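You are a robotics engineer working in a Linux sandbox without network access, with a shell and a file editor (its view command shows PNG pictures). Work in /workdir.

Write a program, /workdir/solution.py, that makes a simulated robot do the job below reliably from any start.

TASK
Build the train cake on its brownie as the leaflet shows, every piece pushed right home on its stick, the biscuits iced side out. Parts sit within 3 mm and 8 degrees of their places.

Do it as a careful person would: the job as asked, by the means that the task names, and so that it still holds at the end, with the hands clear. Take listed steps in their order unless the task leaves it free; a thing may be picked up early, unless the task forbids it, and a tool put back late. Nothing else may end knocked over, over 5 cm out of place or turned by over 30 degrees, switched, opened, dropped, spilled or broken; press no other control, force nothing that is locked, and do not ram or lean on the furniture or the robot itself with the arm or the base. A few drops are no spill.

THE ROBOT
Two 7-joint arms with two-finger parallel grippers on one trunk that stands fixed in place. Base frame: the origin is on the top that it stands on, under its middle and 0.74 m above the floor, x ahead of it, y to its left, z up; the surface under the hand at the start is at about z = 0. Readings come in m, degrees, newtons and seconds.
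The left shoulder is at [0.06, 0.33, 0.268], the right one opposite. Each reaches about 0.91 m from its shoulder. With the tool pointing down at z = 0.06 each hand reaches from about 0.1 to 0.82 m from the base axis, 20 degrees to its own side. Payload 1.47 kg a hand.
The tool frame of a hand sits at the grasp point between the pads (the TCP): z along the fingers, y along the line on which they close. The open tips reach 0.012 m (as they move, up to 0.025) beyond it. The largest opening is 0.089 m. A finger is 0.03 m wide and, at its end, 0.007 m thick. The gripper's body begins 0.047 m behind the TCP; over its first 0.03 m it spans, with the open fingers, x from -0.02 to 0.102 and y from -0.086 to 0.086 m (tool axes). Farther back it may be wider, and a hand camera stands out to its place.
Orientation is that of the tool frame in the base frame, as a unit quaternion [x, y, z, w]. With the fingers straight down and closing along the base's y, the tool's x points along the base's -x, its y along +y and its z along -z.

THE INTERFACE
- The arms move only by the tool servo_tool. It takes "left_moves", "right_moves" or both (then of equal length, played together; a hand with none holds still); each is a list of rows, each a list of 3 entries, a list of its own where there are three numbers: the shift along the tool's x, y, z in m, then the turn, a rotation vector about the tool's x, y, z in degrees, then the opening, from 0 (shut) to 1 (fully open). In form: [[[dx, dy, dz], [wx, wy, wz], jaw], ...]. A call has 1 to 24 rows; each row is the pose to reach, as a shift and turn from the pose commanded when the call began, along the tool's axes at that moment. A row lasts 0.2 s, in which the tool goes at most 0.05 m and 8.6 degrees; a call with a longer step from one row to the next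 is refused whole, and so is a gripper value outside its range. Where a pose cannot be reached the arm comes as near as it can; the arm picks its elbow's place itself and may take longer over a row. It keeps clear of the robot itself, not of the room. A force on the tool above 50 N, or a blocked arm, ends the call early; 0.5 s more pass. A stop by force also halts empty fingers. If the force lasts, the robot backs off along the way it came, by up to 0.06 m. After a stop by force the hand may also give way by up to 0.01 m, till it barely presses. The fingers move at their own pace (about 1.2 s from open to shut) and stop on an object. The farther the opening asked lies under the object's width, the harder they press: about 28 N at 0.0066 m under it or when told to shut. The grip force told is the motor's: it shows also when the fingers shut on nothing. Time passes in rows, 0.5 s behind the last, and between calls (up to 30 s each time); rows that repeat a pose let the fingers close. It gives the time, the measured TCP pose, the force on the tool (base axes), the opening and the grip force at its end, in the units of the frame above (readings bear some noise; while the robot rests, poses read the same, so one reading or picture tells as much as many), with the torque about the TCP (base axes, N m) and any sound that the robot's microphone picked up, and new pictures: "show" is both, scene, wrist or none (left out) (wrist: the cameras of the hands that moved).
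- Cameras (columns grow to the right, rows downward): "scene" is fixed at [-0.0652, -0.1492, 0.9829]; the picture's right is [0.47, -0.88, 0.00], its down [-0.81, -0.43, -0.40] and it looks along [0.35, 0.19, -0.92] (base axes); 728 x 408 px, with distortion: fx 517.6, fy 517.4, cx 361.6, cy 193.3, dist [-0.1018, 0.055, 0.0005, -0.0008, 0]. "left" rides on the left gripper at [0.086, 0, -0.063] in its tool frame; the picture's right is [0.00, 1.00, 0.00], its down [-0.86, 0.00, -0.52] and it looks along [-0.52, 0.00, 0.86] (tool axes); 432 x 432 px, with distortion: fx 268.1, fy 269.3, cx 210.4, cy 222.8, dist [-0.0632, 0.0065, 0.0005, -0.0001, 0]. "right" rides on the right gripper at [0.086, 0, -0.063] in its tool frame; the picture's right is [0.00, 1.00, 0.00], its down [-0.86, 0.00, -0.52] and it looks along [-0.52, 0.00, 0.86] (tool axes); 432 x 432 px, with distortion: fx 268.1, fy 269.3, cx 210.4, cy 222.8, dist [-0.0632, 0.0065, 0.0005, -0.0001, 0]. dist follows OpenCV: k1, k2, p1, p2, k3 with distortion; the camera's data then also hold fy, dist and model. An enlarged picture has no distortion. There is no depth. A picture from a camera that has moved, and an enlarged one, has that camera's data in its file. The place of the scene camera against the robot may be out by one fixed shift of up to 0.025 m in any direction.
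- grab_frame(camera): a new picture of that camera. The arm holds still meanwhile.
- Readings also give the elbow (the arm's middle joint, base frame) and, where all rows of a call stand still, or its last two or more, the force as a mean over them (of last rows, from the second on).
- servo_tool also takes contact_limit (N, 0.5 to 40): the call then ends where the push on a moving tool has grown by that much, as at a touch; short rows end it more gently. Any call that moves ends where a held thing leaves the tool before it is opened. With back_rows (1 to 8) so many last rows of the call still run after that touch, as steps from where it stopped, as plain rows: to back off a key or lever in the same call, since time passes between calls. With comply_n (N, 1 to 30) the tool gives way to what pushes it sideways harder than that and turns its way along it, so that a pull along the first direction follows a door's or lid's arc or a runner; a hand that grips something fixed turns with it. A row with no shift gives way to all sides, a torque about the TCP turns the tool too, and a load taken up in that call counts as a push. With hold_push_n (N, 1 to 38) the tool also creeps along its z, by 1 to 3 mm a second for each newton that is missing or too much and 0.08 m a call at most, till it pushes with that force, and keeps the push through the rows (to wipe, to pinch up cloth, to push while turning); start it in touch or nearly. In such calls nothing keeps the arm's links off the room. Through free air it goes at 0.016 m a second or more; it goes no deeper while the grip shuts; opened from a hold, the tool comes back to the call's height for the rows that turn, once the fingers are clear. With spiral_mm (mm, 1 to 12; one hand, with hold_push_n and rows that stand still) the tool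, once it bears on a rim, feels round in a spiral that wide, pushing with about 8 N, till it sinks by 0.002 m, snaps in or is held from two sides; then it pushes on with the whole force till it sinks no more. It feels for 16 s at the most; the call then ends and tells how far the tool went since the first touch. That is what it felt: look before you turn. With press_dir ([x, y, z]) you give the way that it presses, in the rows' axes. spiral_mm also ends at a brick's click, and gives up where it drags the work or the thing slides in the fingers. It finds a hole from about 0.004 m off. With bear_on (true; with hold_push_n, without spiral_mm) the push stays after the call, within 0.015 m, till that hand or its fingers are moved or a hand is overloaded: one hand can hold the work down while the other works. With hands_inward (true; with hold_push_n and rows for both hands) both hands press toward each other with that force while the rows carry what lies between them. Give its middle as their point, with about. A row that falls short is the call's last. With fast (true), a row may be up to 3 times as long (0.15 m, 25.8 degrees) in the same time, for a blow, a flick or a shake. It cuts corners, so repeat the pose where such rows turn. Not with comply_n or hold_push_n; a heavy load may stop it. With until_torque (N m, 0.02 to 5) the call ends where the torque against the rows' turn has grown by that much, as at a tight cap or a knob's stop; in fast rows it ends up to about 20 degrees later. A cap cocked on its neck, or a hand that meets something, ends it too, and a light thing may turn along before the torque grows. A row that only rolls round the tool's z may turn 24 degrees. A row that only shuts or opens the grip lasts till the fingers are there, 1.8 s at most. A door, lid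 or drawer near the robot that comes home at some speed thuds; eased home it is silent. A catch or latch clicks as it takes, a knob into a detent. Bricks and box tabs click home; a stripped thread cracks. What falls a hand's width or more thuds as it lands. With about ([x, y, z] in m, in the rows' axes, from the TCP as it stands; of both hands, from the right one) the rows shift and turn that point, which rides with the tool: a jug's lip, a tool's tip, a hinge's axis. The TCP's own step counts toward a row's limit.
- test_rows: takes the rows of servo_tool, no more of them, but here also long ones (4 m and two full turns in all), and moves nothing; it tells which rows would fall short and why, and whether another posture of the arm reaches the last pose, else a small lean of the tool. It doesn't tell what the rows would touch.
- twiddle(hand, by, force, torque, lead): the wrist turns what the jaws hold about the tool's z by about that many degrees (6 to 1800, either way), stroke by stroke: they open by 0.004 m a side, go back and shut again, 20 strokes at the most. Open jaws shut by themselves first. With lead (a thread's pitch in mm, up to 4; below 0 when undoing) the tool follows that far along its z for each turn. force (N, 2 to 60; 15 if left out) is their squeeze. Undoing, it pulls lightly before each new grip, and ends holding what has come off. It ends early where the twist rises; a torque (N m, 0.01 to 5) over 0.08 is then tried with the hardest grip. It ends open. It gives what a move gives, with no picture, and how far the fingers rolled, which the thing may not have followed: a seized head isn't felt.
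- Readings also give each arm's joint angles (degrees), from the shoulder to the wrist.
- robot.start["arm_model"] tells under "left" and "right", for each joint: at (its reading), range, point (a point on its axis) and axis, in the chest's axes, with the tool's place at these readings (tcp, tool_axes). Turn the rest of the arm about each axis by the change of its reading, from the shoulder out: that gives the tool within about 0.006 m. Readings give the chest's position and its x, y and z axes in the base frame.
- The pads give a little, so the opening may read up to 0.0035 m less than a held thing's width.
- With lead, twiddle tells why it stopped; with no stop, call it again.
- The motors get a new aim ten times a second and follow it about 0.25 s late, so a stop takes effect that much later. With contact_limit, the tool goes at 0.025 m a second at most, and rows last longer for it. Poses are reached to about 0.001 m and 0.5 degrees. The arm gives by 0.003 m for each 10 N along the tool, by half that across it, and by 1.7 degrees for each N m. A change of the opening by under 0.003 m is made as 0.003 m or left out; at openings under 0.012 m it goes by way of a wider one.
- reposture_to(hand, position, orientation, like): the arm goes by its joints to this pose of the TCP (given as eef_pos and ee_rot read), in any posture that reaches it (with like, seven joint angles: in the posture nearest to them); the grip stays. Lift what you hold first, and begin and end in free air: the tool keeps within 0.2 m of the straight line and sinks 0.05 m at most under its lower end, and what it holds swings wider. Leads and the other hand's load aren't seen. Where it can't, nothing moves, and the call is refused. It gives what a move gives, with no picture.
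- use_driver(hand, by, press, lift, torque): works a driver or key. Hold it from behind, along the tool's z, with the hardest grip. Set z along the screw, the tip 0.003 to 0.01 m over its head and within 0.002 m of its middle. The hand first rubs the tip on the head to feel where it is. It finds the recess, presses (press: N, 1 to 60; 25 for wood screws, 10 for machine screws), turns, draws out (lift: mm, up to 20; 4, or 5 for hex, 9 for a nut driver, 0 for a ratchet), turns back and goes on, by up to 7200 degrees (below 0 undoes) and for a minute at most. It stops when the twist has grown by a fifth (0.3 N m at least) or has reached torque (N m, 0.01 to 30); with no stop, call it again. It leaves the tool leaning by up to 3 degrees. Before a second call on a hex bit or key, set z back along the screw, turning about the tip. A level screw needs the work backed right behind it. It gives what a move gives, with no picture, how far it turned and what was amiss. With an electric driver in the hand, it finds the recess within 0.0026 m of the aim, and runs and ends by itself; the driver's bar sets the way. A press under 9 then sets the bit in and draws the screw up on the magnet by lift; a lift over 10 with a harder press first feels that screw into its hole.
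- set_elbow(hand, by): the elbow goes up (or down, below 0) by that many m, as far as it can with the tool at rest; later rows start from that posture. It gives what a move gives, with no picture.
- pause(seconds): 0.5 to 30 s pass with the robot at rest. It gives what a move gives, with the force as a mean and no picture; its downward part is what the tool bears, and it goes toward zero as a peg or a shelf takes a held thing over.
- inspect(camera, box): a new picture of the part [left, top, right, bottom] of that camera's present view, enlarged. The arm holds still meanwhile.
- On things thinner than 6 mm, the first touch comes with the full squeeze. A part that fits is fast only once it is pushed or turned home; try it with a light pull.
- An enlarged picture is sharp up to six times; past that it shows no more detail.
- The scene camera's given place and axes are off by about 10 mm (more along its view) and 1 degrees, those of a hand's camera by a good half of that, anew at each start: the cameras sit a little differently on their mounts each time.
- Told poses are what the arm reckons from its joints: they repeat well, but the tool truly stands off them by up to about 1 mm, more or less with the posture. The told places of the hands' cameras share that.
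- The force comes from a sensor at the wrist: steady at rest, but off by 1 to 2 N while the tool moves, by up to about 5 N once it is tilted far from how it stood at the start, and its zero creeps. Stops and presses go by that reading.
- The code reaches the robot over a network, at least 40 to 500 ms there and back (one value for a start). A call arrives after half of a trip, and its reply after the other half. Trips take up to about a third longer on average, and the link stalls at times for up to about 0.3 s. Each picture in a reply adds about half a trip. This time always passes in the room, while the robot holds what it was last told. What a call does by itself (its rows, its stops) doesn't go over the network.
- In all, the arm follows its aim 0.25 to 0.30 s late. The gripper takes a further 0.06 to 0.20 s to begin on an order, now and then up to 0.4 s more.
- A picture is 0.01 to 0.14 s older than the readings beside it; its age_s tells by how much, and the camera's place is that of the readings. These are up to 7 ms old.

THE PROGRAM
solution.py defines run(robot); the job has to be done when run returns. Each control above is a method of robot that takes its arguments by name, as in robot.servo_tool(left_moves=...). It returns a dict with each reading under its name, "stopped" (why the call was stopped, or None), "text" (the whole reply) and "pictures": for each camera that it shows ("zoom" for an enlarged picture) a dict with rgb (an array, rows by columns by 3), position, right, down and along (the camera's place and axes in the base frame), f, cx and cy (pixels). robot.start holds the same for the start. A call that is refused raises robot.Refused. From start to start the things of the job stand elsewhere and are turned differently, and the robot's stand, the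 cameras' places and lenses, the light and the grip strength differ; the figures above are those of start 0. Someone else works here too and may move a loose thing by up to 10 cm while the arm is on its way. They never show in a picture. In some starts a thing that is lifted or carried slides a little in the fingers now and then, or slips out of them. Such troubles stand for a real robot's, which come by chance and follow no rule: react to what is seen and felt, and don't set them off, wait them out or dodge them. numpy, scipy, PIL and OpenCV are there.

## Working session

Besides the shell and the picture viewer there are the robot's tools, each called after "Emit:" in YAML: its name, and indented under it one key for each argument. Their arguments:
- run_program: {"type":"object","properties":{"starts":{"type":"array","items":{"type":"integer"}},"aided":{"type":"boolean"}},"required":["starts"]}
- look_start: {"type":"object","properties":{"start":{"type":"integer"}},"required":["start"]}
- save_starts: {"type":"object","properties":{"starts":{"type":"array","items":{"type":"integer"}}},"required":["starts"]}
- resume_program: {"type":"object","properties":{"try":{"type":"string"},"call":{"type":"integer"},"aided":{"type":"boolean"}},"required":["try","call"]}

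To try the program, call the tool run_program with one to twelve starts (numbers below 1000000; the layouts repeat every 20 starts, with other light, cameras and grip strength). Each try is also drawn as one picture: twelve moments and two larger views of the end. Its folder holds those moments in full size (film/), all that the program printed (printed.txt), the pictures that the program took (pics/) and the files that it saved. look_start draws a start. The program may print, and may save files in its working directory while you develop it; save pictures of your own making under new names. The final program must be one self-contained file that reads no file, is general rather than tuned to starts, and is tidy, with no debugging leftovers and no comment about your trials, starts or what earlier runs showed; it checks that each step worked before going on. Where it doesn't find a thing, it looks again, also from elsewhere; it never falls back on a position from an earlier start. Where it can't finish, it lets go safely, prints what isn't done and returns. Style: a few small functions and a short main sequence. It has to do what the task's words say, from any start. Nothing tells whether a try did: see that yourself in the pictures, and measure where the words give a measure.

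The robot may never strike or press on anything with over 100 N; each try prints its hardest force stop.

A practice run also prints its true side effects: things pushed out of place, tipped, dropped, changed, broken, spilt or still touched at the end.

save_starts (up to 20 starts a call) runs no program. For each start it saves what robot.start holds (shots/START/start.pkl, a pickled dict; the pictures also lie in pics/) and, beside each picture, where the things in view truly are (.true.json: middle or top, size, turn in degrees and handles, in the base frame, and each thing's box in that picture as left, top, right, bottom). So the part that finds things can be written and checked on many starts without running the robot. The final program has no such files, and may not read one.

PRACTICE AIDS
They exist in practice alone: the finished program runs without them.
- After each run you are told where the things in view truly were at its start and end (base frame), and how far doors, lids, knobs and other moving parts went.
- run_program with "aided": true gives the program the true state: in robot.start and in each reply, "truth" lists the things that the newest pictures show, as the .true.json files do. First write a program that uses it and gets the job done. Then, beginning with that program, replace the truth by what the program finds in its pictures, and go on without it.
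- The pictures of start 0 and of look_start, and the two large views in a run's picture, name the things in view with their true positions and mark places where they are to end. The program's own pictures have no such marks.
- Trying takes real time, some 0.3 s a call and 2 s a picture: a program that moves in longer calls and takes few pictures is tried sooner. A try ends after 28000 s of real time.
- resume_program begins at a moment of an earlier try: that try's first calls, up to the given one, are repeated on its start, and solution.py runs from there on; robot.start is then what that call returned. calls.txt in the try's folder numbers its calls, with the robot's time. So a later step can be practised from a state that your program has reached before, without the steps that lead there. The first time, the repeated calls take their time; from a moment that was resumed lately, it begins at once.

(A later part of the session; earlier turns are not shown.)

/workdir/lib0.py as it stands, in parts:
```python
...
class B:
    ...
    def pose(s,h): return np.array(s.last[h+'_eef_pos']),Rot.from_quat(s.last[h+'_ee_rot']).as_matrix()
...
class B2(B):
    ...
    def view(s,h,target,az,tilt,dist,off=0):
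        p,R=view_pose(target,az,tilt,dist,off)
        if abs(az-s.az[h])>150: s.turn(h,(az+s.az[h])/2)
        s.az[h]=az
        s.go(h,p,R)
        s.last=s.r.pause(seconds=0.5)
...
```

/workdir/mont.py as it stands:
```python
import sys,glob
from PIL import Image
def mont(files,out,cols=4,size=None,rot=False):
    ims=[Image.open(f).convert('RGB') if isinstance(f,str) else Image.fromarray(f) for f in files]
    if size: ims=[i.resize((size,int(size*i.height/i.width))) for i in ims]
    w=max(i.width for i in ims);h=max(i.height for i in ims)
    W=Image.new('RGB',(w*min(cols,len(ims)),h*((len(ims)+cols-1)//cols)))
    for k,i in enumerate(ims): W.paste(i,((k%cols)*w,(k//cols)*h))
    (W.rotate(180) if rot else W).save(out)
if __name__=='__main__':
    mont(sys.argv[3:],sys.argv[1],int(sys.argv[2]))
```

View /workdir/v/a.png

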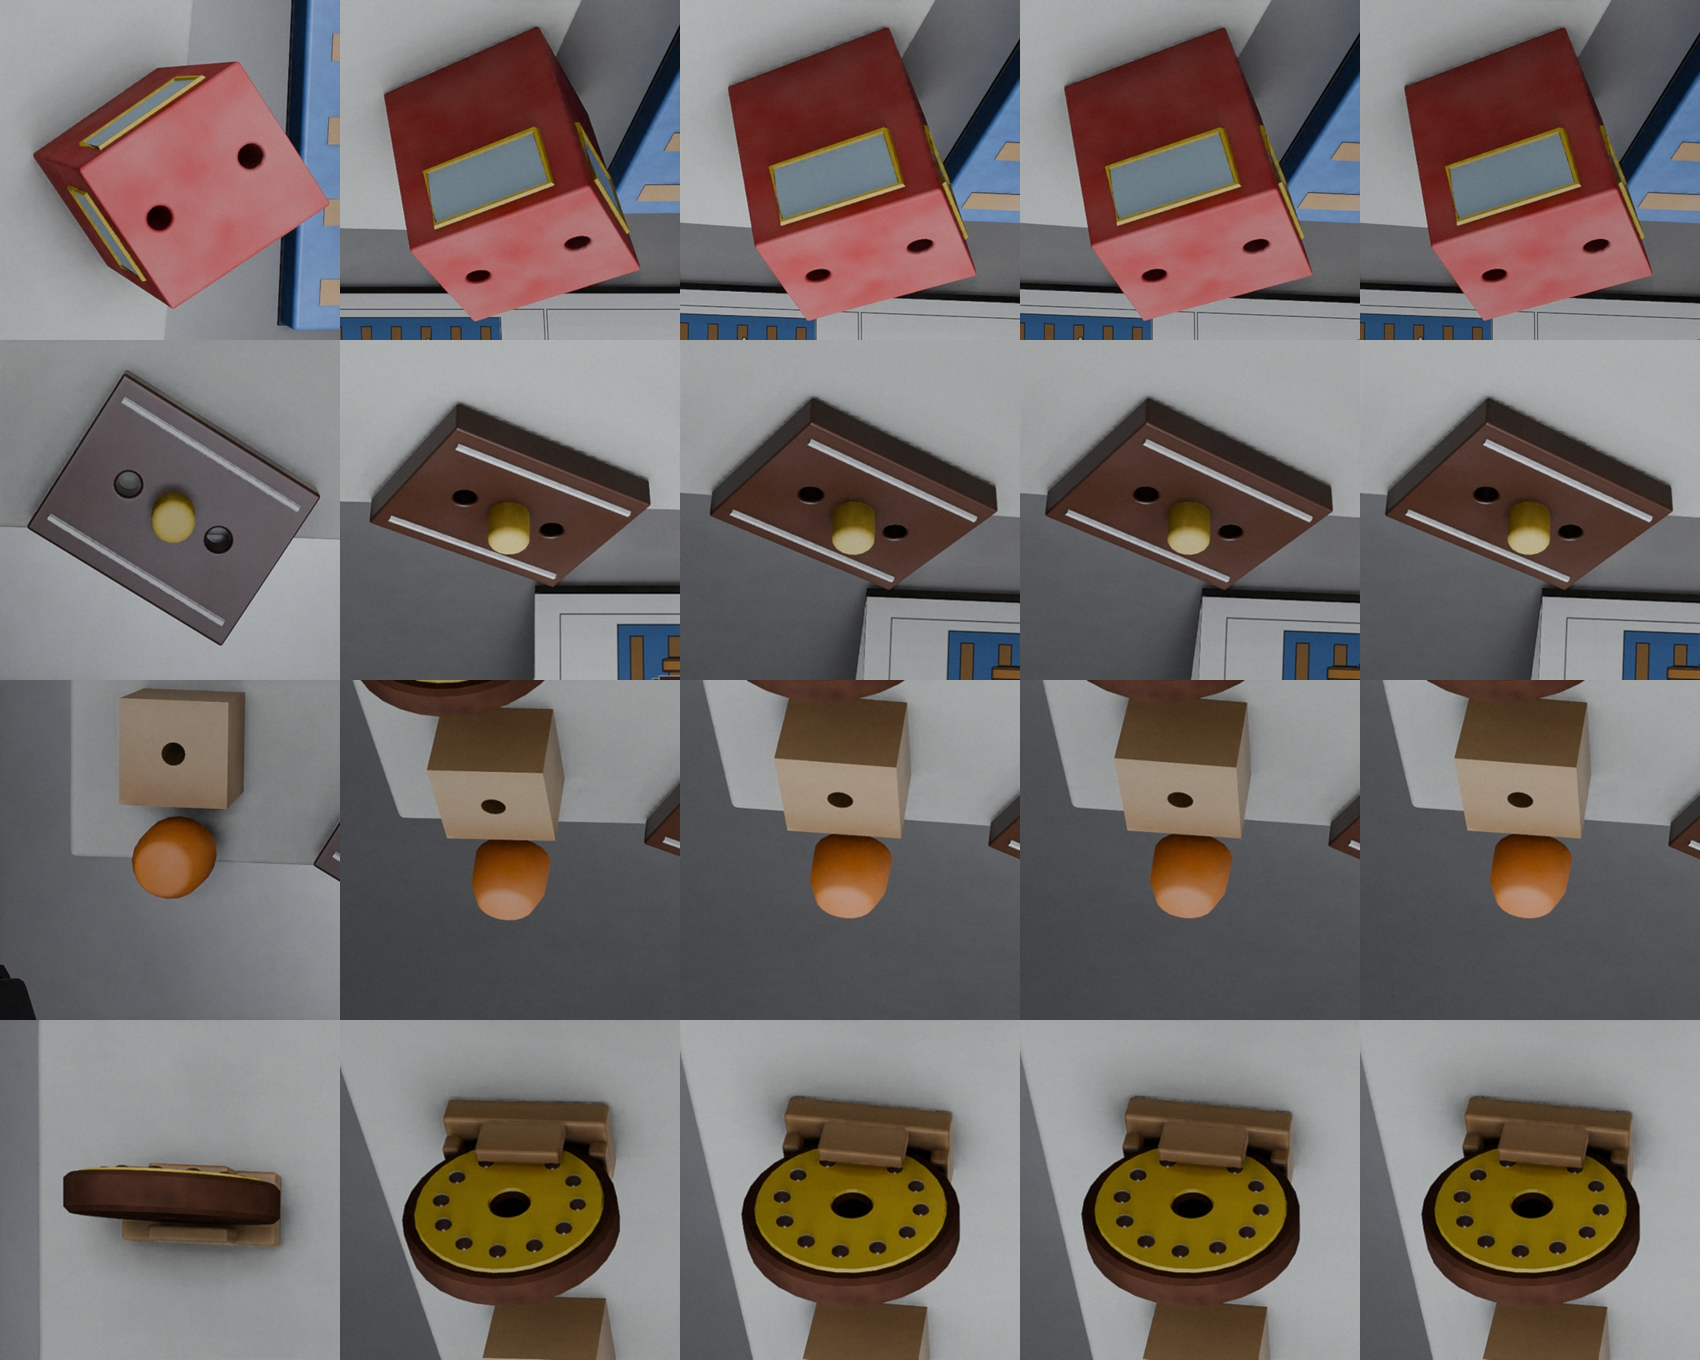

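View /workdir/v/b.png

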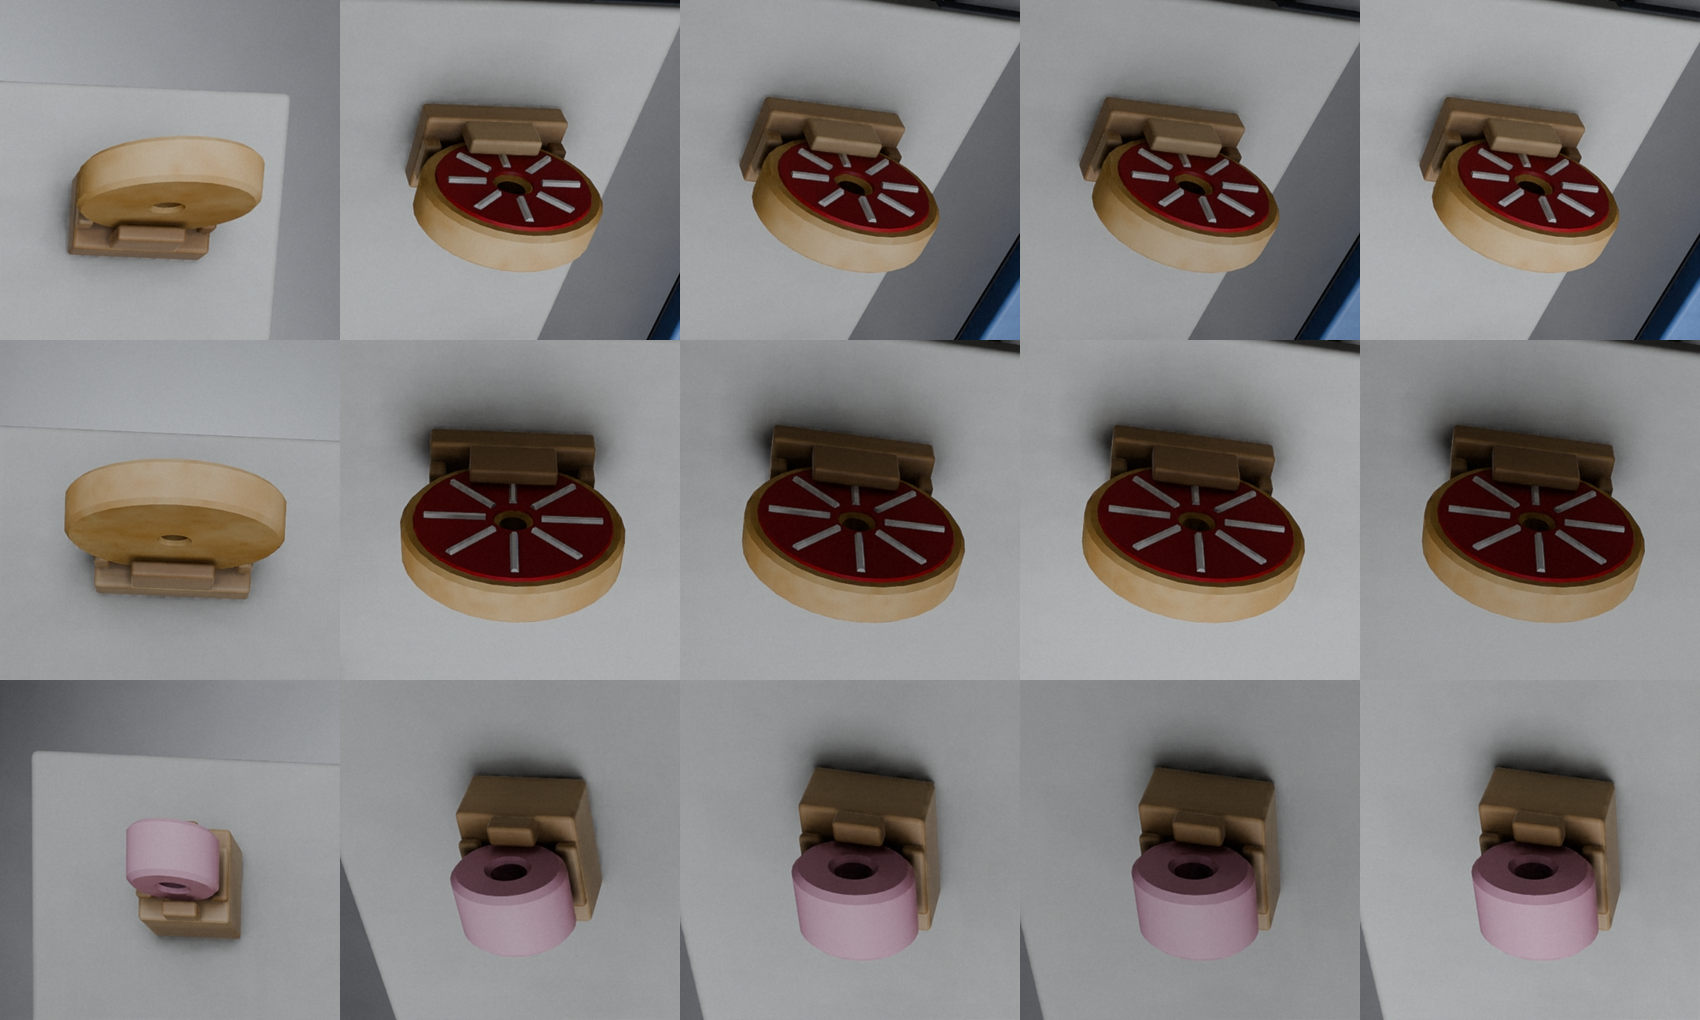

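View /workdir/v/c.png

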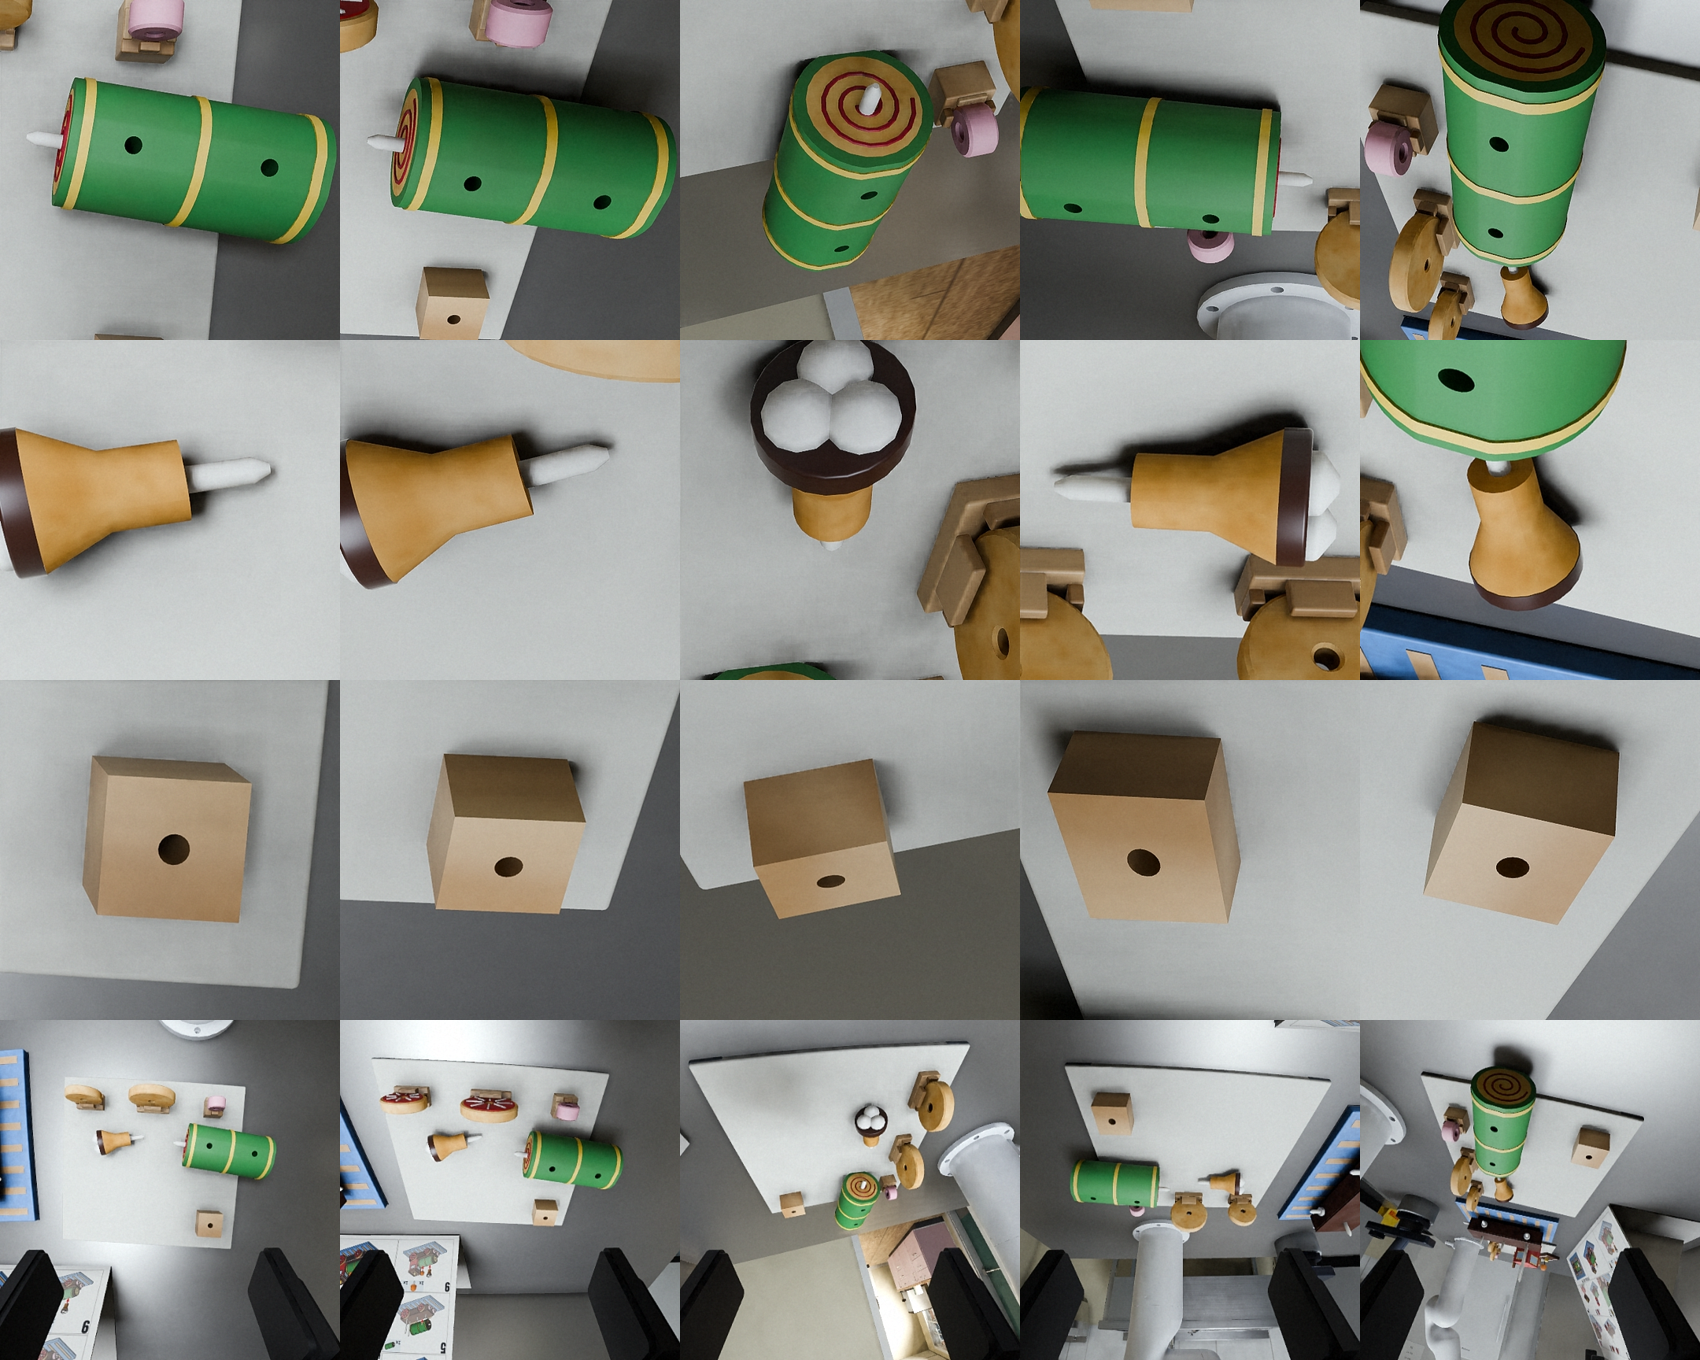

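```bash
cd /workdir
python - <<'E'
import pickle,numpy as np
from scipy.spatial.transform import Rotation as Rot
np.set_printoptions(precision=4,suppress=True,linewidth=200)
for s in range(0,20,4):
    st=pickle.load(open(f'shots/{s}/start.pkl','rb'))
    for h in('left','right'):
        R=np.array(st['arm_model'][h]['tool_axes']).T;p=st['pictures'][h]
        print(s,h,R.T@(p['position']-st[h+'_eef_pos']),R.T@p['along'],R.T@p['right'],p['f'],p['fy'],p['cx'],p['cy'],p['dist'])
S=pickle.load(open('runs/004_start0/shots.pkl','rb'))
Z=[s['pic'] for s in S if s['tag'][-1]=='z']
def tri(obs):
    A=np.zeros((3,3));b=np.zeros(3)
    for k,u,v in obs:
        p=Z[k];u-=(k%4)*432;v-=(k//4)*432
        d=p['along']+p['right']*(u-p['cx'])/p['f']+p['down']*(v-p['cy'])/p['f'];d/=np.linalg.norm(d)
        M=np.eye(3)-np.outer(d,d);A+=M;b+=M@p['position']
    return (np.linalg.solve(A,b)-[0.253,0.019,0])*1000
print('board FR',tri([(0,89,26),(4,1,1)][:1]+[(5,821,523),(9,751,1245),(11,1320,966+218)][:2]))
print('stick1 tip',tri([(0,206,115),(1,637,158),(5,733,642),(6,1163,692),(9,640,1169),(11,1409,1078)]))
print('stick2 tip',tri([(0,208,215),(1,640,251),(5,636,644),(6,1069,695),(9,638,1071),(11,1505,1076)]))
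print('long R tip',tri([(0,172,350),(1,611,407),(5,497,611),(6,940,754),(9,671,937)]))
print('long L tip',tri([(0,244,349),(1,671,405),(5,501,687),(6,952,793),(9,596,939)]))
print('top FR',tri([(0,148,61),(1,572,81),(5,785,584),(6,1222,622),(9,695,1214)]))
print('top RL',tri([(0,266,362),(1,691,346),(5,486,702),(6,920,712),(9,580,912)]))
print('buffer R',tri([(0,168,33),(1,594,33),(5,810,604),(6,1247,620),(9,676,1238)]))
print('axle FR',tri([(0,118,134),(1,544,143),(5,715,550),(6,1154,570),(9,727,1147)]))
print('axle RR',tri([(0,125,304),(1,562,297),(5,543,553),(6,965,579),(9,728,977)]))
E
```

```text
0 left [ 0.0867 -0.0009 -0.0639] [-0.5161  0.0003  0.8566] [0.0004 1.     0.0001] 268.1 269.3 210.4 222.8 [-0.0632  0.0065  0.0005 -0.0001  0.    ]
0 right [ 0.0871 -0.0004 -0.0628] [-0.5162  0.0001  0.8565] [ 0.0001  1.     -0.0001] 268.1 269.3 210.4 222.8 [-0.0632  0.0065  0.0005 -0.0001  0.    ]
4 left [ 0.0867  0.0012 -0.064 ] [-0.5173 -0.0002  0.8558] [0.     1.     0.0002] 268.1 269.3 210.4 222.8 [-0.0632  0.0065  0.0005 -0.0001  0.    ]
4 right [ 0.0865  0.001  -0.0625] [-0.5172 -0.0002  0.8559] [0.     1.     0.0002] 268.1 269.3 210.4 222.8 [-0.0632  0.0065  0.0005 -0.0001  0.    ]
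8 left [ 0.0857  0.0008 -0.064 ] [-0.5161 -0.0001  0.8565] [0.0004 1.     0.0004] 268.1 269.3 210.4 222.8 [-0.0632  0.0065  0.0005 -0.0001  0.    ]
8 right [ 0.0852  0.0004 -0.0624] [-0.5164 -0.      0.8563] [0.0004 1.     0.0002] 268.1 269.3 210.4 222.8 [-0.0632  0.0065  0.0005 -0.0001  0.    ]
12 left [ 0.0866 -0.0013 -0.0639] [-0.5183 -0.0011  0.8553] [-0.0004  1.      0.0011] 268.1 269.3 210.4 222.8 [-0.0632  0.0065  0.0005 -0.0001  0.    ]
12 right [ 0.0865 -0.0007 -0.0626] [-0.5184 -0.0011  0.8551] [-0.0003  1.      0.0011] 268.1 269.3 210.4 222.8 [-0.0632  0.0065  0.0005 -0.0001  0.    ]
16 left [ 0.0868 -0.0009 -0.064 ] [-0.5174 -0.0001  0.8557] [-0.0002  1.     -0.0001] 268.1 269.3 210.4 222.8 [-0.0632  0.0065  0.0005 -0.0001  0.    ]
16 right [ 0.0869 -0.0008 -0.0624] [-0.5173  0.0003  0.8558] [-0.0001  1.     -0.0003] 268.1 269.3 210.4 222.8 [-0.0632  0.0065  0.0005 -0.0001  0.    ]
board FR [-17.0947 -13.8945 327.5   ]
stick1 tip [-54.8768  -2.4718  73.6064]
stick2 tip [ 1.8413 -1.3786 74.6192]
long R tip [ 65.1241 -18.5167 136.7229]
long L tip [ 65.3412  15.5505 134.2867]
top FR [-88.1984 -38.7761  51.1934]
top RL [101.2379  34.2767  47.8388]
buffer R [-110.0475  -27.8734   32.59  ]
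axle FR [-47.6803 -61.9268  31.0728]
axle RR [ 63.196  -59.3482  37.1489]
```

```bash
cd /workdir; python - <<'E'
import pickle,numpy as np
from scipy.spatial.transform import Rotation as Rot
np.set_printoptions(precision=4,suppress=True,linewidth=200)
S=pickle.load(open('runs/004_start0/shots.pkl','rb'))
for s in S[:30]:
    l=s['last'];h=s['hand'];p=s['pic']
    R=Rot.from_quat(l[h+'_ee_rot']).as_matrix()
    print(s['tag'],R.T@(p['position']-l[h+'_eef_pos']),R.T@p['along'],R.T@p['right'],p['position'],l[h+'_eef_pos'])
E
```

```text
chassis180_-25 [ 0.087  -0.0009 -0.0635] [-0.5165  0.0006  0.8564] [ 0.0002  1.     -0.0006] [0.2463 0.0184 0.3709] [0.2986, 0.0193, 0.2767]
chassis180_-25z [ 0.087  -0.0009 -0.0635] [-0.5165  0.0006  0.8564] [ 0.0001  1.     -0.0006] [0.2463 0.0184 0.3709] [0.2986, 0.0193, 0.2767]
chassis180_0 [ 0.0866 -0.0008 -0.0637] [-0.5155  0.0007  0.8569] [-0.      1.     -0.0008] [0.1076 0.0177 0.3276] [0.1942, 0.0187, 0.2639]
chassis180_0z [ 0.0866 -0.0008 -0.0638] [-0.5155  0.0007  0.8569] [-0.      1.     -0.0007] [0.1076 0.0177 0.3277] [0.1942, 0.0187, 0.2639]
chassis180_15 [ 0.0866 -0.0008 -0.064 ] [-0.5162  0.0004  0.8564] [ 0.0003  1.     -0.0002] [0.0558 0.0176 0.2575] [0.156, 0.0185, 0.218]
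chassis180_15z [ 0.0866 -0.0007 -0.064 ] [-0.5162  0.0004  0.8564] [ 0.0003  1.     -0.0002] [0.0558 0.0177 0.2575] [0.156, 0.0185, 0.218]
chassis180_15f [ 0.0866 -0.0008 -0.064 ] [-0.5163  0.0004  0.8564] [ 0.0003  1.     -0.0002] [0.0558 0.0176 0.2575] [0.156, 0.0185, 0.218]
chassis180_15r [ 0.0866 -0.0007 -0.064 ] [-0.5162  0.0004  0.8564] [ 0.0003  1.     -0.0002] [0.0558 0.0177 0.2575] [0.156, 0.0185, 0.218]
chassis140_0 [ 0.0864 -0.0005 -0.0641] [-0.5176 -0.0014  0.8556] [0.0007 1.     0.0023] [0.1414 0.1119 0.3277] [0.2081, 0.0567, 0.2638]
chassis140_0z [ 0.0864 -0.0005 -0.0641] [-0.5176 -0.0015  0.8556] [0.0007 1.     0.0023] [0.1414 0.1119 0.3277] [0.2081, 0.0567, 0.2638]
chassis225_0 [ 0.0873 -0.0001 -0.0638] [-0.5161  0.0023  0.8565] [-0.0001  1.     -0.0027] [ 0.1495 -0.0843  0.328 ] [0.2111, -0.0226, 0.264]
chassis225_0z [ 0.0873 -0.0001 -0.0638] [-0.5161  0.0024  0.8565] [-0.0001  1.     -0.0028] [ 0.1495 -0.0843  0.328 ] [0.2111, -0.0226, 0.264]
chassis270_-25 [ 0.087   0.0006 -0.0635] [-0.5177  0.0007  0.8556] [0.0014 1.     0.    ] [0.2522 0.0114 0.371 ] [0.2528, 0.0634, 0.2767]
chassis270_-25z [ 0.087   0.0006 -0.0635] [-0.5176  0.0007  0.8556] [0.0014 1.     0.0001] [0.2522 0.0114 0.371 ] [0.2528, 0.0634, 0.2767]
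chassis270_10 [ 0.0869  0.0006 -0.0641] [-0.5169  0.0008  0.8561] [ 0.0004  1.     -0.0008] [ 0.2528 -0.1769  0.2974] [0.2534, -0.08, 0.2497]
chassis270_10z [ 0.0869  0.0006 -0.0641] [-0.5169  0.0008  0.8561] [ 0.0004  1.     -0.0009] [ 0.2528 -0.1769  0.2974] [0.2534, -0.08, 0.2497]
chassis270_35 [ 0.0862  0.0002 -0.0642] [-0.5168  0.0009  0.8561] [-0.0001  1.     -0.001 ] [ 0.2527 -0.2712  0.1897] [0.2529, -0.1638, 0.187]
chassis270_35z [ 0.0862  0.0002 -0.0642] [-0.5168  0.0009  0.8561] [-0.      1.     -0.0011] [ 0.2527 -0.2712  0.1897] [0.2529, -0.1638, 0.187]
chassis270_35f [ 0.0862  0.0002 -0.0642] [-0.5168  0.0009  0.8561] [-0.      1.     -0.0011] [ 0.2527 -0.2712  0.1897] [0.2529, -0.1638, 0.187]
chassis270_35r [ 0.0862  0.0002 -0.0642] [-0.5168  0.0009  0.8561] [-0.0001  1.     -0.001 ] [ 0.2527 -0.2712  0.1897] [0.2529, -0.1638, 0.187]
chassis315_0 [ 0.0862  0.0011 -0.0643] [-0.5177  0.0001  0.8556] [-0.0009  1.     -0.0008] [ 0.3551 -0.0839  0.3279] [0.2946, -0.0228, 0.2633]
chassis315_0z [ 0.0862  0.0011 -0.0643] [-0.5177  0.0001  0.8556] [-0.0009  1.     -0.0008] [ 0.3551 -0.0839  0.3279] [0.2946, -0.0228, 0.2633]
chassis360_-25 [ 0.0857  0.0006 -0.0641] [-0.5183 -0.0003  0.8552] [0.0009 1.     0.0008] [0.259  0.0178 0.3904] [0.2081, 0.0184, 0.2962]
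chassis360_-25z [ 0.0857  0.0006 -0.0641] [-0.5183 -0.0003  0.8552] [0.0008 1.     0.0009] [0.259  0.0178 0.3904] [0.2081, 0.0184, 0.2962]
chassis405_0 [ 0.0853  0.0001 -0.0639] [-0.5182 -0.0005  0.8553] [0.0018 1.0001 0.0017] [0.3617 0.1273 0.3451] [0.3013, 0.0669, 0.2814]
chassis405_0z [ 0.0852  0.     -0.0638] [-0.5182 -0.0005  0.8553] [0.0018 1.     0.0017] [0.3616 0.1273 0.345 ] [0.3013, 0.0669, 0.2814]
chassis450_-25 [ 0.086  -0.0005 -0.0642] [-0.5169 -0.0002  0.856 ] [-0.0004  1.      0.    ] [0.2524 0.0244 0.3711] [0.2528, -0.0264, 0.2766]
chassis450_-25z [ 0.086  -0.0005 -0.0642] [-0.5169 -0.0002  0.856 ] [-0.0004  1.      0.    ] [0.2524 0.0244 0.3711] [0.2528, -0.0264, 0.2766]
chassis450_10 [ 0.0853 -0.0005 -0.0636] [-0.5179 -0.0006  0.8555] [0.0005 1.     0.0009] [0.2524 0.2121 0.2985] [0.2527, 0.1173, 0.2501]
chassis450_10z [ 0.0853 -0.0005 -0.0636] [-0.5179 -0.0005  0.8555] [0.0005 1.     0.0009] [0.2524 0.2121 0.2985] [0.2527, 0.1173, 0.2501]
```

```bash
cd /workdir; cat > geo.py <<'E'
import numpy as np, cv2
from scipy.spatial.transform import Rotation as Rot
MM=0.001
EX,EY,EZ=np.eye(3)
def unit(v):
    v=np.asarray(v,float); return v/np.maximum(np.linalg.norm(v,axis=-1,keepdims=True),1e-12)
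def rot(axis,deg): return Rot.from_rotvec(unit(axis)*np.radians(deg)).as_matrix()
def pose(p=(0,0,0),R=np.eye(3)):
    T=np.eye(4);T[:3,:3]=R;T[:3,3]=p;return T
def inv(T): return pose(-T[:3,:3].T@T[:3,3],T[:3,:3].T)
def apply(T,P): return np.asarray(P)@T[:3,:3].T+T[:3,3]
def across(a):
    u=unit(np.cross(a,EZ if abs(a[2])<0.9 else EX));return u,np.cross(a,u)
def count(l,step): return max(2,int(l/step+0.637))
class Shape:
    def __init__(s,step=2.5):
        s.step=step*MM;s.boxes=[];s.cones=[];s.P=[];s.T=[];s.sil=[]
    def line(s,a,b):
        n=count(np.linalg.norm(b-a),s.step);t=(np.arange(n)[:,None]+.5)/n
        s.P.append(a+t*(b-a));s.T.append(np.tile(unit(b-a),(n,1)))
    def circle(s,c,axis,r):
        n=max(12,count(6.283*r,s.step));t=np.arange(n)[:,None]*6.2832/n;u,v=across(axis)
        s.P.append(c+r*(np.cos(t)*u+np.sin(t)*v));s.T.append(np.cos(t)*v-np.sin(t)*u)
    def box(s,lo,hi,paint,edges='all'):
        lo,hi=np.minimum(lo,hi)*MM,np.maximum(lo,hi)*MM
        s.boxes.append((lo,hi,paint))
        if not edges: return
        for k in range(3):
            i,j=(k+1)%3,(k+2)%3
            if hi[k]-lo[k]<2*MM: continue
            for a in ([lo[i],hi[i]] if hi[i]-lo[i]>1.2*MM else [(lo[i]+hi[i])/2]):
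                for b in ([lo[j],hi[j]] if hi[j]-lo[j]>1.2*MM else [(lo[j]+hi[j])/2]):
                    p,q=lo.copy(),hi.copy();p[i]=q[i]=a;p[j]=q[j]=b
                    if edges=='top' and p[2]<hi[2]-1e-6: continue
                    s.line(p,q)
    def lathe(s,origin,axis,profile,paint,rims=()):
        o,axis=np.array(origin,float)*MM,unit(axis)
        prof=np.array(profile,float)*MM
        for (h0,r0),(h1,r1) in zip(prof,prof[1:]):
            if h1>h0:
                s.cones.append((o+h0*axis,axis,h1-h0,r0,r1,paint))
        for k in rims: s.circle(o+prof[k][0]*axis,axis,prof[k][1])
    def outline(s,eye):
        P,T=list(s.P),list(s.T)
        for o,a,L,r0,r1,_ in s.cones:
            if L<1.4*MM: continue
            n=count(L,s.step);t=(np.arange(n)[:,None]+.5)/n
            e=eye-o;h=e@a;w=e-h*a;d=np.linalg.norm(w)
            c=np.clip((r0+(r1-r0)*h/L)/max(d,1e-9),-1,1);u=unit(w);v=np.cross(a,u)
            for sg in(1,-1):
                q=c*u+sg*np.sqrt(1-c*c)*v
                p0,p1=o+r0*q,o+L*a+r1*q
                P.append(p0+t*(p1-p0));T.append(np.tile(unit(p1-p0)*(abs(c)<.98),(n,1)))
        return np.concatenate(P),np.concatenate(T)
    def cast(s,eye,D):
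        best=np.full(len(D),np.inf);who=np.full(len(D),'',object)
        def take(t,ok,paint):
            ok=ok&(t>0)&(t<best);best[ok]=t[ok];who[ok]=paint
        with np.errstate(all='ignore'):
            for lo,hi,paint in s.boxes:
                a,b=(lo-eye)/D,(hi-eye)/D
                t0,t1=np.minimum(a,b).max(1),np.maximum(a,b).min(1)
                take(t0,t0<t1,paint)
            for o,a,L,r0,r1,paint in s.cones:
                e=eye-o;eh,dh=e@a,D@a;ew,dw=e-eh*a,D-dh[:,None]*a;k=(r1-r0)/L
                re=r0+k*eh
                A=(dw*dw).sum(1)-(k*dh)**2;B=dw@ew-re*k*dh;C=ew@ew-re*re
                root=np.sqrt(B*B-A*C)
                for t in((-B-root)/A,(-B+root)/A):
                    h=eh+t*dh;take(t,(h>=0)&(h<=L),paint)
                for h,r in((0,r0),(L,r1)):
                    t=(h-eh)/dh;take(t,((ew+t[:,None]*dw)**2).sum(1)<=r*r,paint)
        return best,who
class View:
    def __init__(s,pic):
        rgb=pic['rgb'];s.f=pic['f'];s.c=np.array([pic['cx'],pic['cy']])
        if 'dist' in pic:
            K=lambda fy:np.array([[s.f,0,s.c[0]],[0,fy,s.c[1]],[0,0,1]])
            rgb=cv2.undistort(rgb,K(pic['fy']),np.array(pic['dist']),None,K(s.f))
        s.rgb=rgb
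        s.told=pose(pic['position'],Rot.from_matrix(np.array([pic['right'],pic['down'],pic['along']]).T).as_matrix())
        s.T=s.told
        s.tone=cv2.GaussianBlur(np.sqrt(rgb.astype(np.float32)+6)*16,(0,0),0.7)
    def project(s,P):
        X=apply(inv(s.T),P);return s.c+s.f*X[...,:2]/X[...,2:]
def sample(img,uv):
    return cv2.remap(img,uv[...,0].astype(np.float32),uv[...,1].astype(np.float32),cv2.INTER_LINEAR,borderMode=cv2.BORDER_REPLICATE)
def visible(shape,T,view,P,Tn,others=()):
    eye=apply(inv(T),view.T[:3,3]);d=np.linalg.norm(P-eye,axis=1)
    side=unit(np.cross(P-eye,Tn))*0.35*MM
    t=[shape.cast(eye,unit(P+sg*side-eye))[0] for sg in(-1,1)]
    ok=(np.maximum(*t)>d-1.2*MM)&(np.linalg.norm(np.cross(unit(P-eye),Tn),axis=1)>0.3)
    for sh,To in others:
        M=inv(To)@T;e=apply(M,eye)
        ok&=sh.cast(e,unit(apply(M,P)-e))[0]>d
    uv=view.project(apply(T,P))
    return ok&(uv>4).all(1)&(uv<np.array(view.rgb.shape[1::-1])-5).all(1)
def match(view,W,Tw,reach):
    uv=view.project(W);t=unit(view.project(W+1e-4*Tw)-uv);n=t[:,::-1]*[1,-1]
    px=view.f/np.linalg.norm(W-view.T[:3,3],axis=1)
    R=max(2.,reach*np.median(px));s=np.arange(-int(2*R)-3,int(2*R)+4)*.5
    prof=sum(sample(view.tone,uv[:,None]+s[None,:,None]*n[:,None]+k*t[:,None]) for k in(-1.5,0,1.5))/3
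    g=np.linalg.norm(prof[:,2:]-prof[:,:-2],axis=2);s=s[1:-1]
    peak=(g[:,1:-1]>=g[:,:-2])&(g[:,1:-1]>g[:,2:])
    sc=np.minimum(g[:,1:-1],40)*peak*np.exp(-.5*(s[1:-1]/R*1.3)**2)
    k=sc.argmax(1)+1;i=np.arange(len(k));a,b,c=g[i,k-1],g[i,k],g[i,k+1]
    off=s[k]+.25*(a-c)/np.minimum(a-2*b+c,-1e-6)
    w=np.clip((b-3)/12,0,1)*(sc.max(1)>0)
    return uv+np.where(w>0,off,0)[:,None]*n,n,w,px
def twist(x): return pose(x[:3],Rot.from_rotvec(x[3:]).as_matrix())
def overlay(view,items,scale=2,others=()):
    im=cv2.resize(view.rgb,None,fx=scale,fy=scale,interpolation=cv2.INTER_CUBIC)
    for shape,T in items:
        P,Tn=shape.outline(apply(inv(T),view.T[:3,3]));ok=visible(shape,T,view,P,Tn,others)
        for u,v in (view.project(apply(T,P[ok]))+.5)*scale-.5: cv2.circle(im,(int(u*16),int(v*16)),18,(0,255,255),-1,cv2.LINE_AA,4)
    return im
E
cat > measure.py <<'E'
from geo import *
import pickle
from mont import mont
np.set_printoptions(precision=2,suppress=True,linewidth=200)
def fit_params(make,par,T,views,free,eye,fit_eye=False,per_view=False,reaches=(4,3,2,1.5,1,1,.7,.5,.5),dofs=(0,1,5),groups=None,Ts=None):
    """par dict in mm; T object pose; eye: camera delta; groups: index of per-view correction"""
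    groups=groups if groups is not None else list(range(len(views)))
    ng=max(groups)+1
    Ts=Ts if Ts is not None else [np.eye(4) for _ in range(ng)]
    for reach in reaches:
        sh=make(par);blocks=[];n=len(free);N=n+12+6*ng
        H=np.zeros((N,N));gv=np.zeros(N);allr=[]
        shs=[make({**par,k:par[k]+1e-3}) for k in free]
        for v,gi in zip(views,groups):
            v.T=v.told@eye@Ts[gi]
            e=apply(inv(T),v.T[:3,3]);P,Tn=sh.outline(e);ok=visible(sh,T,v,P,Tn)
            if ok.sum()<5: continue
            W=apply(T,P[ok]);tgt,nr,w,px=match(v,W,Tn[ok]@T[:3,:3].T,reach*MM)
            res=lambda W:((v.project(W)-tgt)*nr).sum(1)/px/MM
            r=res(W);J=np.zeros((len(r),N))
            for i,s2 in enumerate(shs):
                P2=s2.outline(e)[0]
                if len(P2)==len(P): J[:,i]=(res(apply(T,P2[ok]))-r)/1e-3
            for i in range(6):
                d=np.zeros(6);d[i]=1e-6
                J[:,n+i]=(res(apply(T@twist(d),P[ok]))-r)/1e-6*1e-3
                J[:,n+6+i]=J[:,n+12+6*gi+i]=(res(apply(v.T@twist(-d)@inv(v.T),W))-r)/1e-6*1e-3
            w=w/(1+(r/(reach*.4))**2)**2
            H+=J.T@(J*w[:,None]);gv+=J.T@(w*r);allr.append(np.abs(r[w>0]))
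        pr=np.r_[np.full(n,.05),[1e-3 if i in dofs else 1e9 for i in range(6)],np.full(6,1e-3 if fit_eye else 1e9),np.full(6*ng,1e9 if not per_view else 1.)]
        if per_view:
            pr[n+12:]*=np.tile([1,1,1,.3,.3,.3],ng)
            gv[n+12:]+=pr[n+12:]*np.concatenate([np.r_[t[:3,3],Rot.from_matrix(t[:3,:3]).as_rotvec()]*1e3 for t in Ts])
        x=-np.linalg.solve(H+np.diag(pr),gv)
        for i,k in enumerate(free): par[k]+=x[i]
        T=T@twist(x[n:n+6]*1e-3);eye=eye@twist(x[n+6:n+12]*1e-3)
        Ts=[t@twist(x[n+12+6*i:n+18+6*i]*1e-3) for i,t in enumerate(Ts)]
    for v,gi in zip(views,groups): v.T=v.told@eye@Ts[gi]
    print('median res mm',np.median(np.concatenate(allr)).round(3),'pos',T[:3,3]*1e3,'eul',Rot.from_matrix(T[:3,:3]).as_euler('xyz',degrees=True),'eye',eye[:3,3]*1e3,Rot.from_matrix(eye[:3,:3]).as_rotvec(degrees=True))
    if free: print({k:round(float(v),2) for k,v in par.items()})
    return T,eye,Ts
def stick(s,o,a,L,p,rims=(2,)):
    s.lathe(o,a,[(0,p['r']),(L-p['tl'],p['r']),(L,p['tr'])],'white',rims)
def chassis(p):
    s=Shape(3)
    s.box([-p['bl'],-p['bw'],0],[p['bl'],p['bw'],p['bt']],'blue','top')
    for k in range(8):
        x=p['s0']+(k-3.5)*p['sp'];s.box([x-p['sw'],-p['sl'],p['bt']-.2],[x+p['sw'],p['sl'],p['bt']+.4],'tan')
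    s.box([p['x0'],-p['w'],p['z0']],[p['x1'],p['w'],p['z1']],'dark')
    for sg in(1,-1):
        for x,z in((p['fx'],p['fz']),(p['rx'],p['rz'])):
            s.lathe([x,sg*p['w'],z],sg*EY,[(0,p['spr']),(p['spl']-p['w'],p['spr'])],'white',(0,1))
            stick(s,[x,sg*p['spl'],z],sg*EY,p['al']-p['spl'],p)
        stick(s,[p['x1'],sg*p['by'],p['bz']],EX,p['bx']-p['x1'],p)
        stick(s,[p['cx'],sg*p['cy'],p['z1']],EZ,p['cz']-p['z1'],p)
    for x in(p['k1'],p['k2']): stick(s,[x,0,p['z1']],EZ,p['kz']-p['z1'],p)
    return s
def groups_of(S):
    g=[];last=None
    for s in S:
        p=s['pic']['position']
        g.append(0 if last is None else g[-1]+(np.linalg.norm(p-last)>.002));last=p
    return [int(x) for x in g]
if __name__=='__main__':
    S=[s for s in pickle.load(open('runs/004_start0/shots.pkl','rb')) if s['tag'][-1] in 'zfr']
    V=[View(s['pic']) for s in S]
    par=dict(bl=120,bw=75,bt=10,s0=0,sp=30,sw=5,sl=65,x0=-97,x1=90,w=35,z0=20,z1=52,fx=50,fz=33,rx=-62,rz=39,spr=7,spl=39,al=59,r=3,tl=5,tr=1,by=22,bz=33,bx=112,cx=-64,cy=17,cz=137,k1=56,k2=0,kz=74)
    T=pose([.253,.019,0],rot(EZ,181));eye=np.eye(4)
    T,eye,Ts=fit_params(chassis,par,T,V,[],eye,True,reaches=(8,8,6,5,4,3),groups=groups_of(S))
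    T,eye,Ts=fit_params(chassis,par,T,V,list(par),eye,True,reaches=(5,5,4,4,3,3,2,2),groups=groups_of(S))
    mont([overlay(V[i],[(chassis(par),T)]) for i in(0,9,11,19)],'v/a.png',2)
    pickle.dump((par,T,eye),open('ch.pkl','wb'))
E
time python measure.py
```

```text
median res mm 1.198 pos [252.17  19.08   0.  ] eul [   0.     -0.   -179.78] eye [ 0.58 -3.44 -0.5 ] [-0.74  0.12  1.  ]
median res mm 0.587 pos [252.1  18.9   0. ] eul [   0.    -0.  -179.6] eye [  6.77  -1.08 -26.48] [-0.77 -0.71  0.71]
{'bl': 130.02, 'bw': 79.84, 'bt': 8.51, 's0': 0.15, 'sp': 32.49, 'sw': 4.92, 'sl': 70.4, 'x0': -101.78, 'x1': 99.04, 'w': 38.25, 'z0': 20.49, 'z1': 55.15, 'fx': 53.45, 'fz': 33.76, 'rx': -65.87, 'rz': 39.84, 'spr': 6.64, 'spl': 41.49, 'al': 65.24, 'r': 0.03, 'tl': 4.32, 'tr': 1.59, 'by': 24.44, 'bz': 33.57, 'bx': 120.79, 'cx': -68.86, 'cy': 18.47, 'cz': 146.42, 'k1': 59.49, 'k2': -2.33, 'kz': 78.74}
real	0m21.666s
user	0m38.170s
sys	0m0.329s
```

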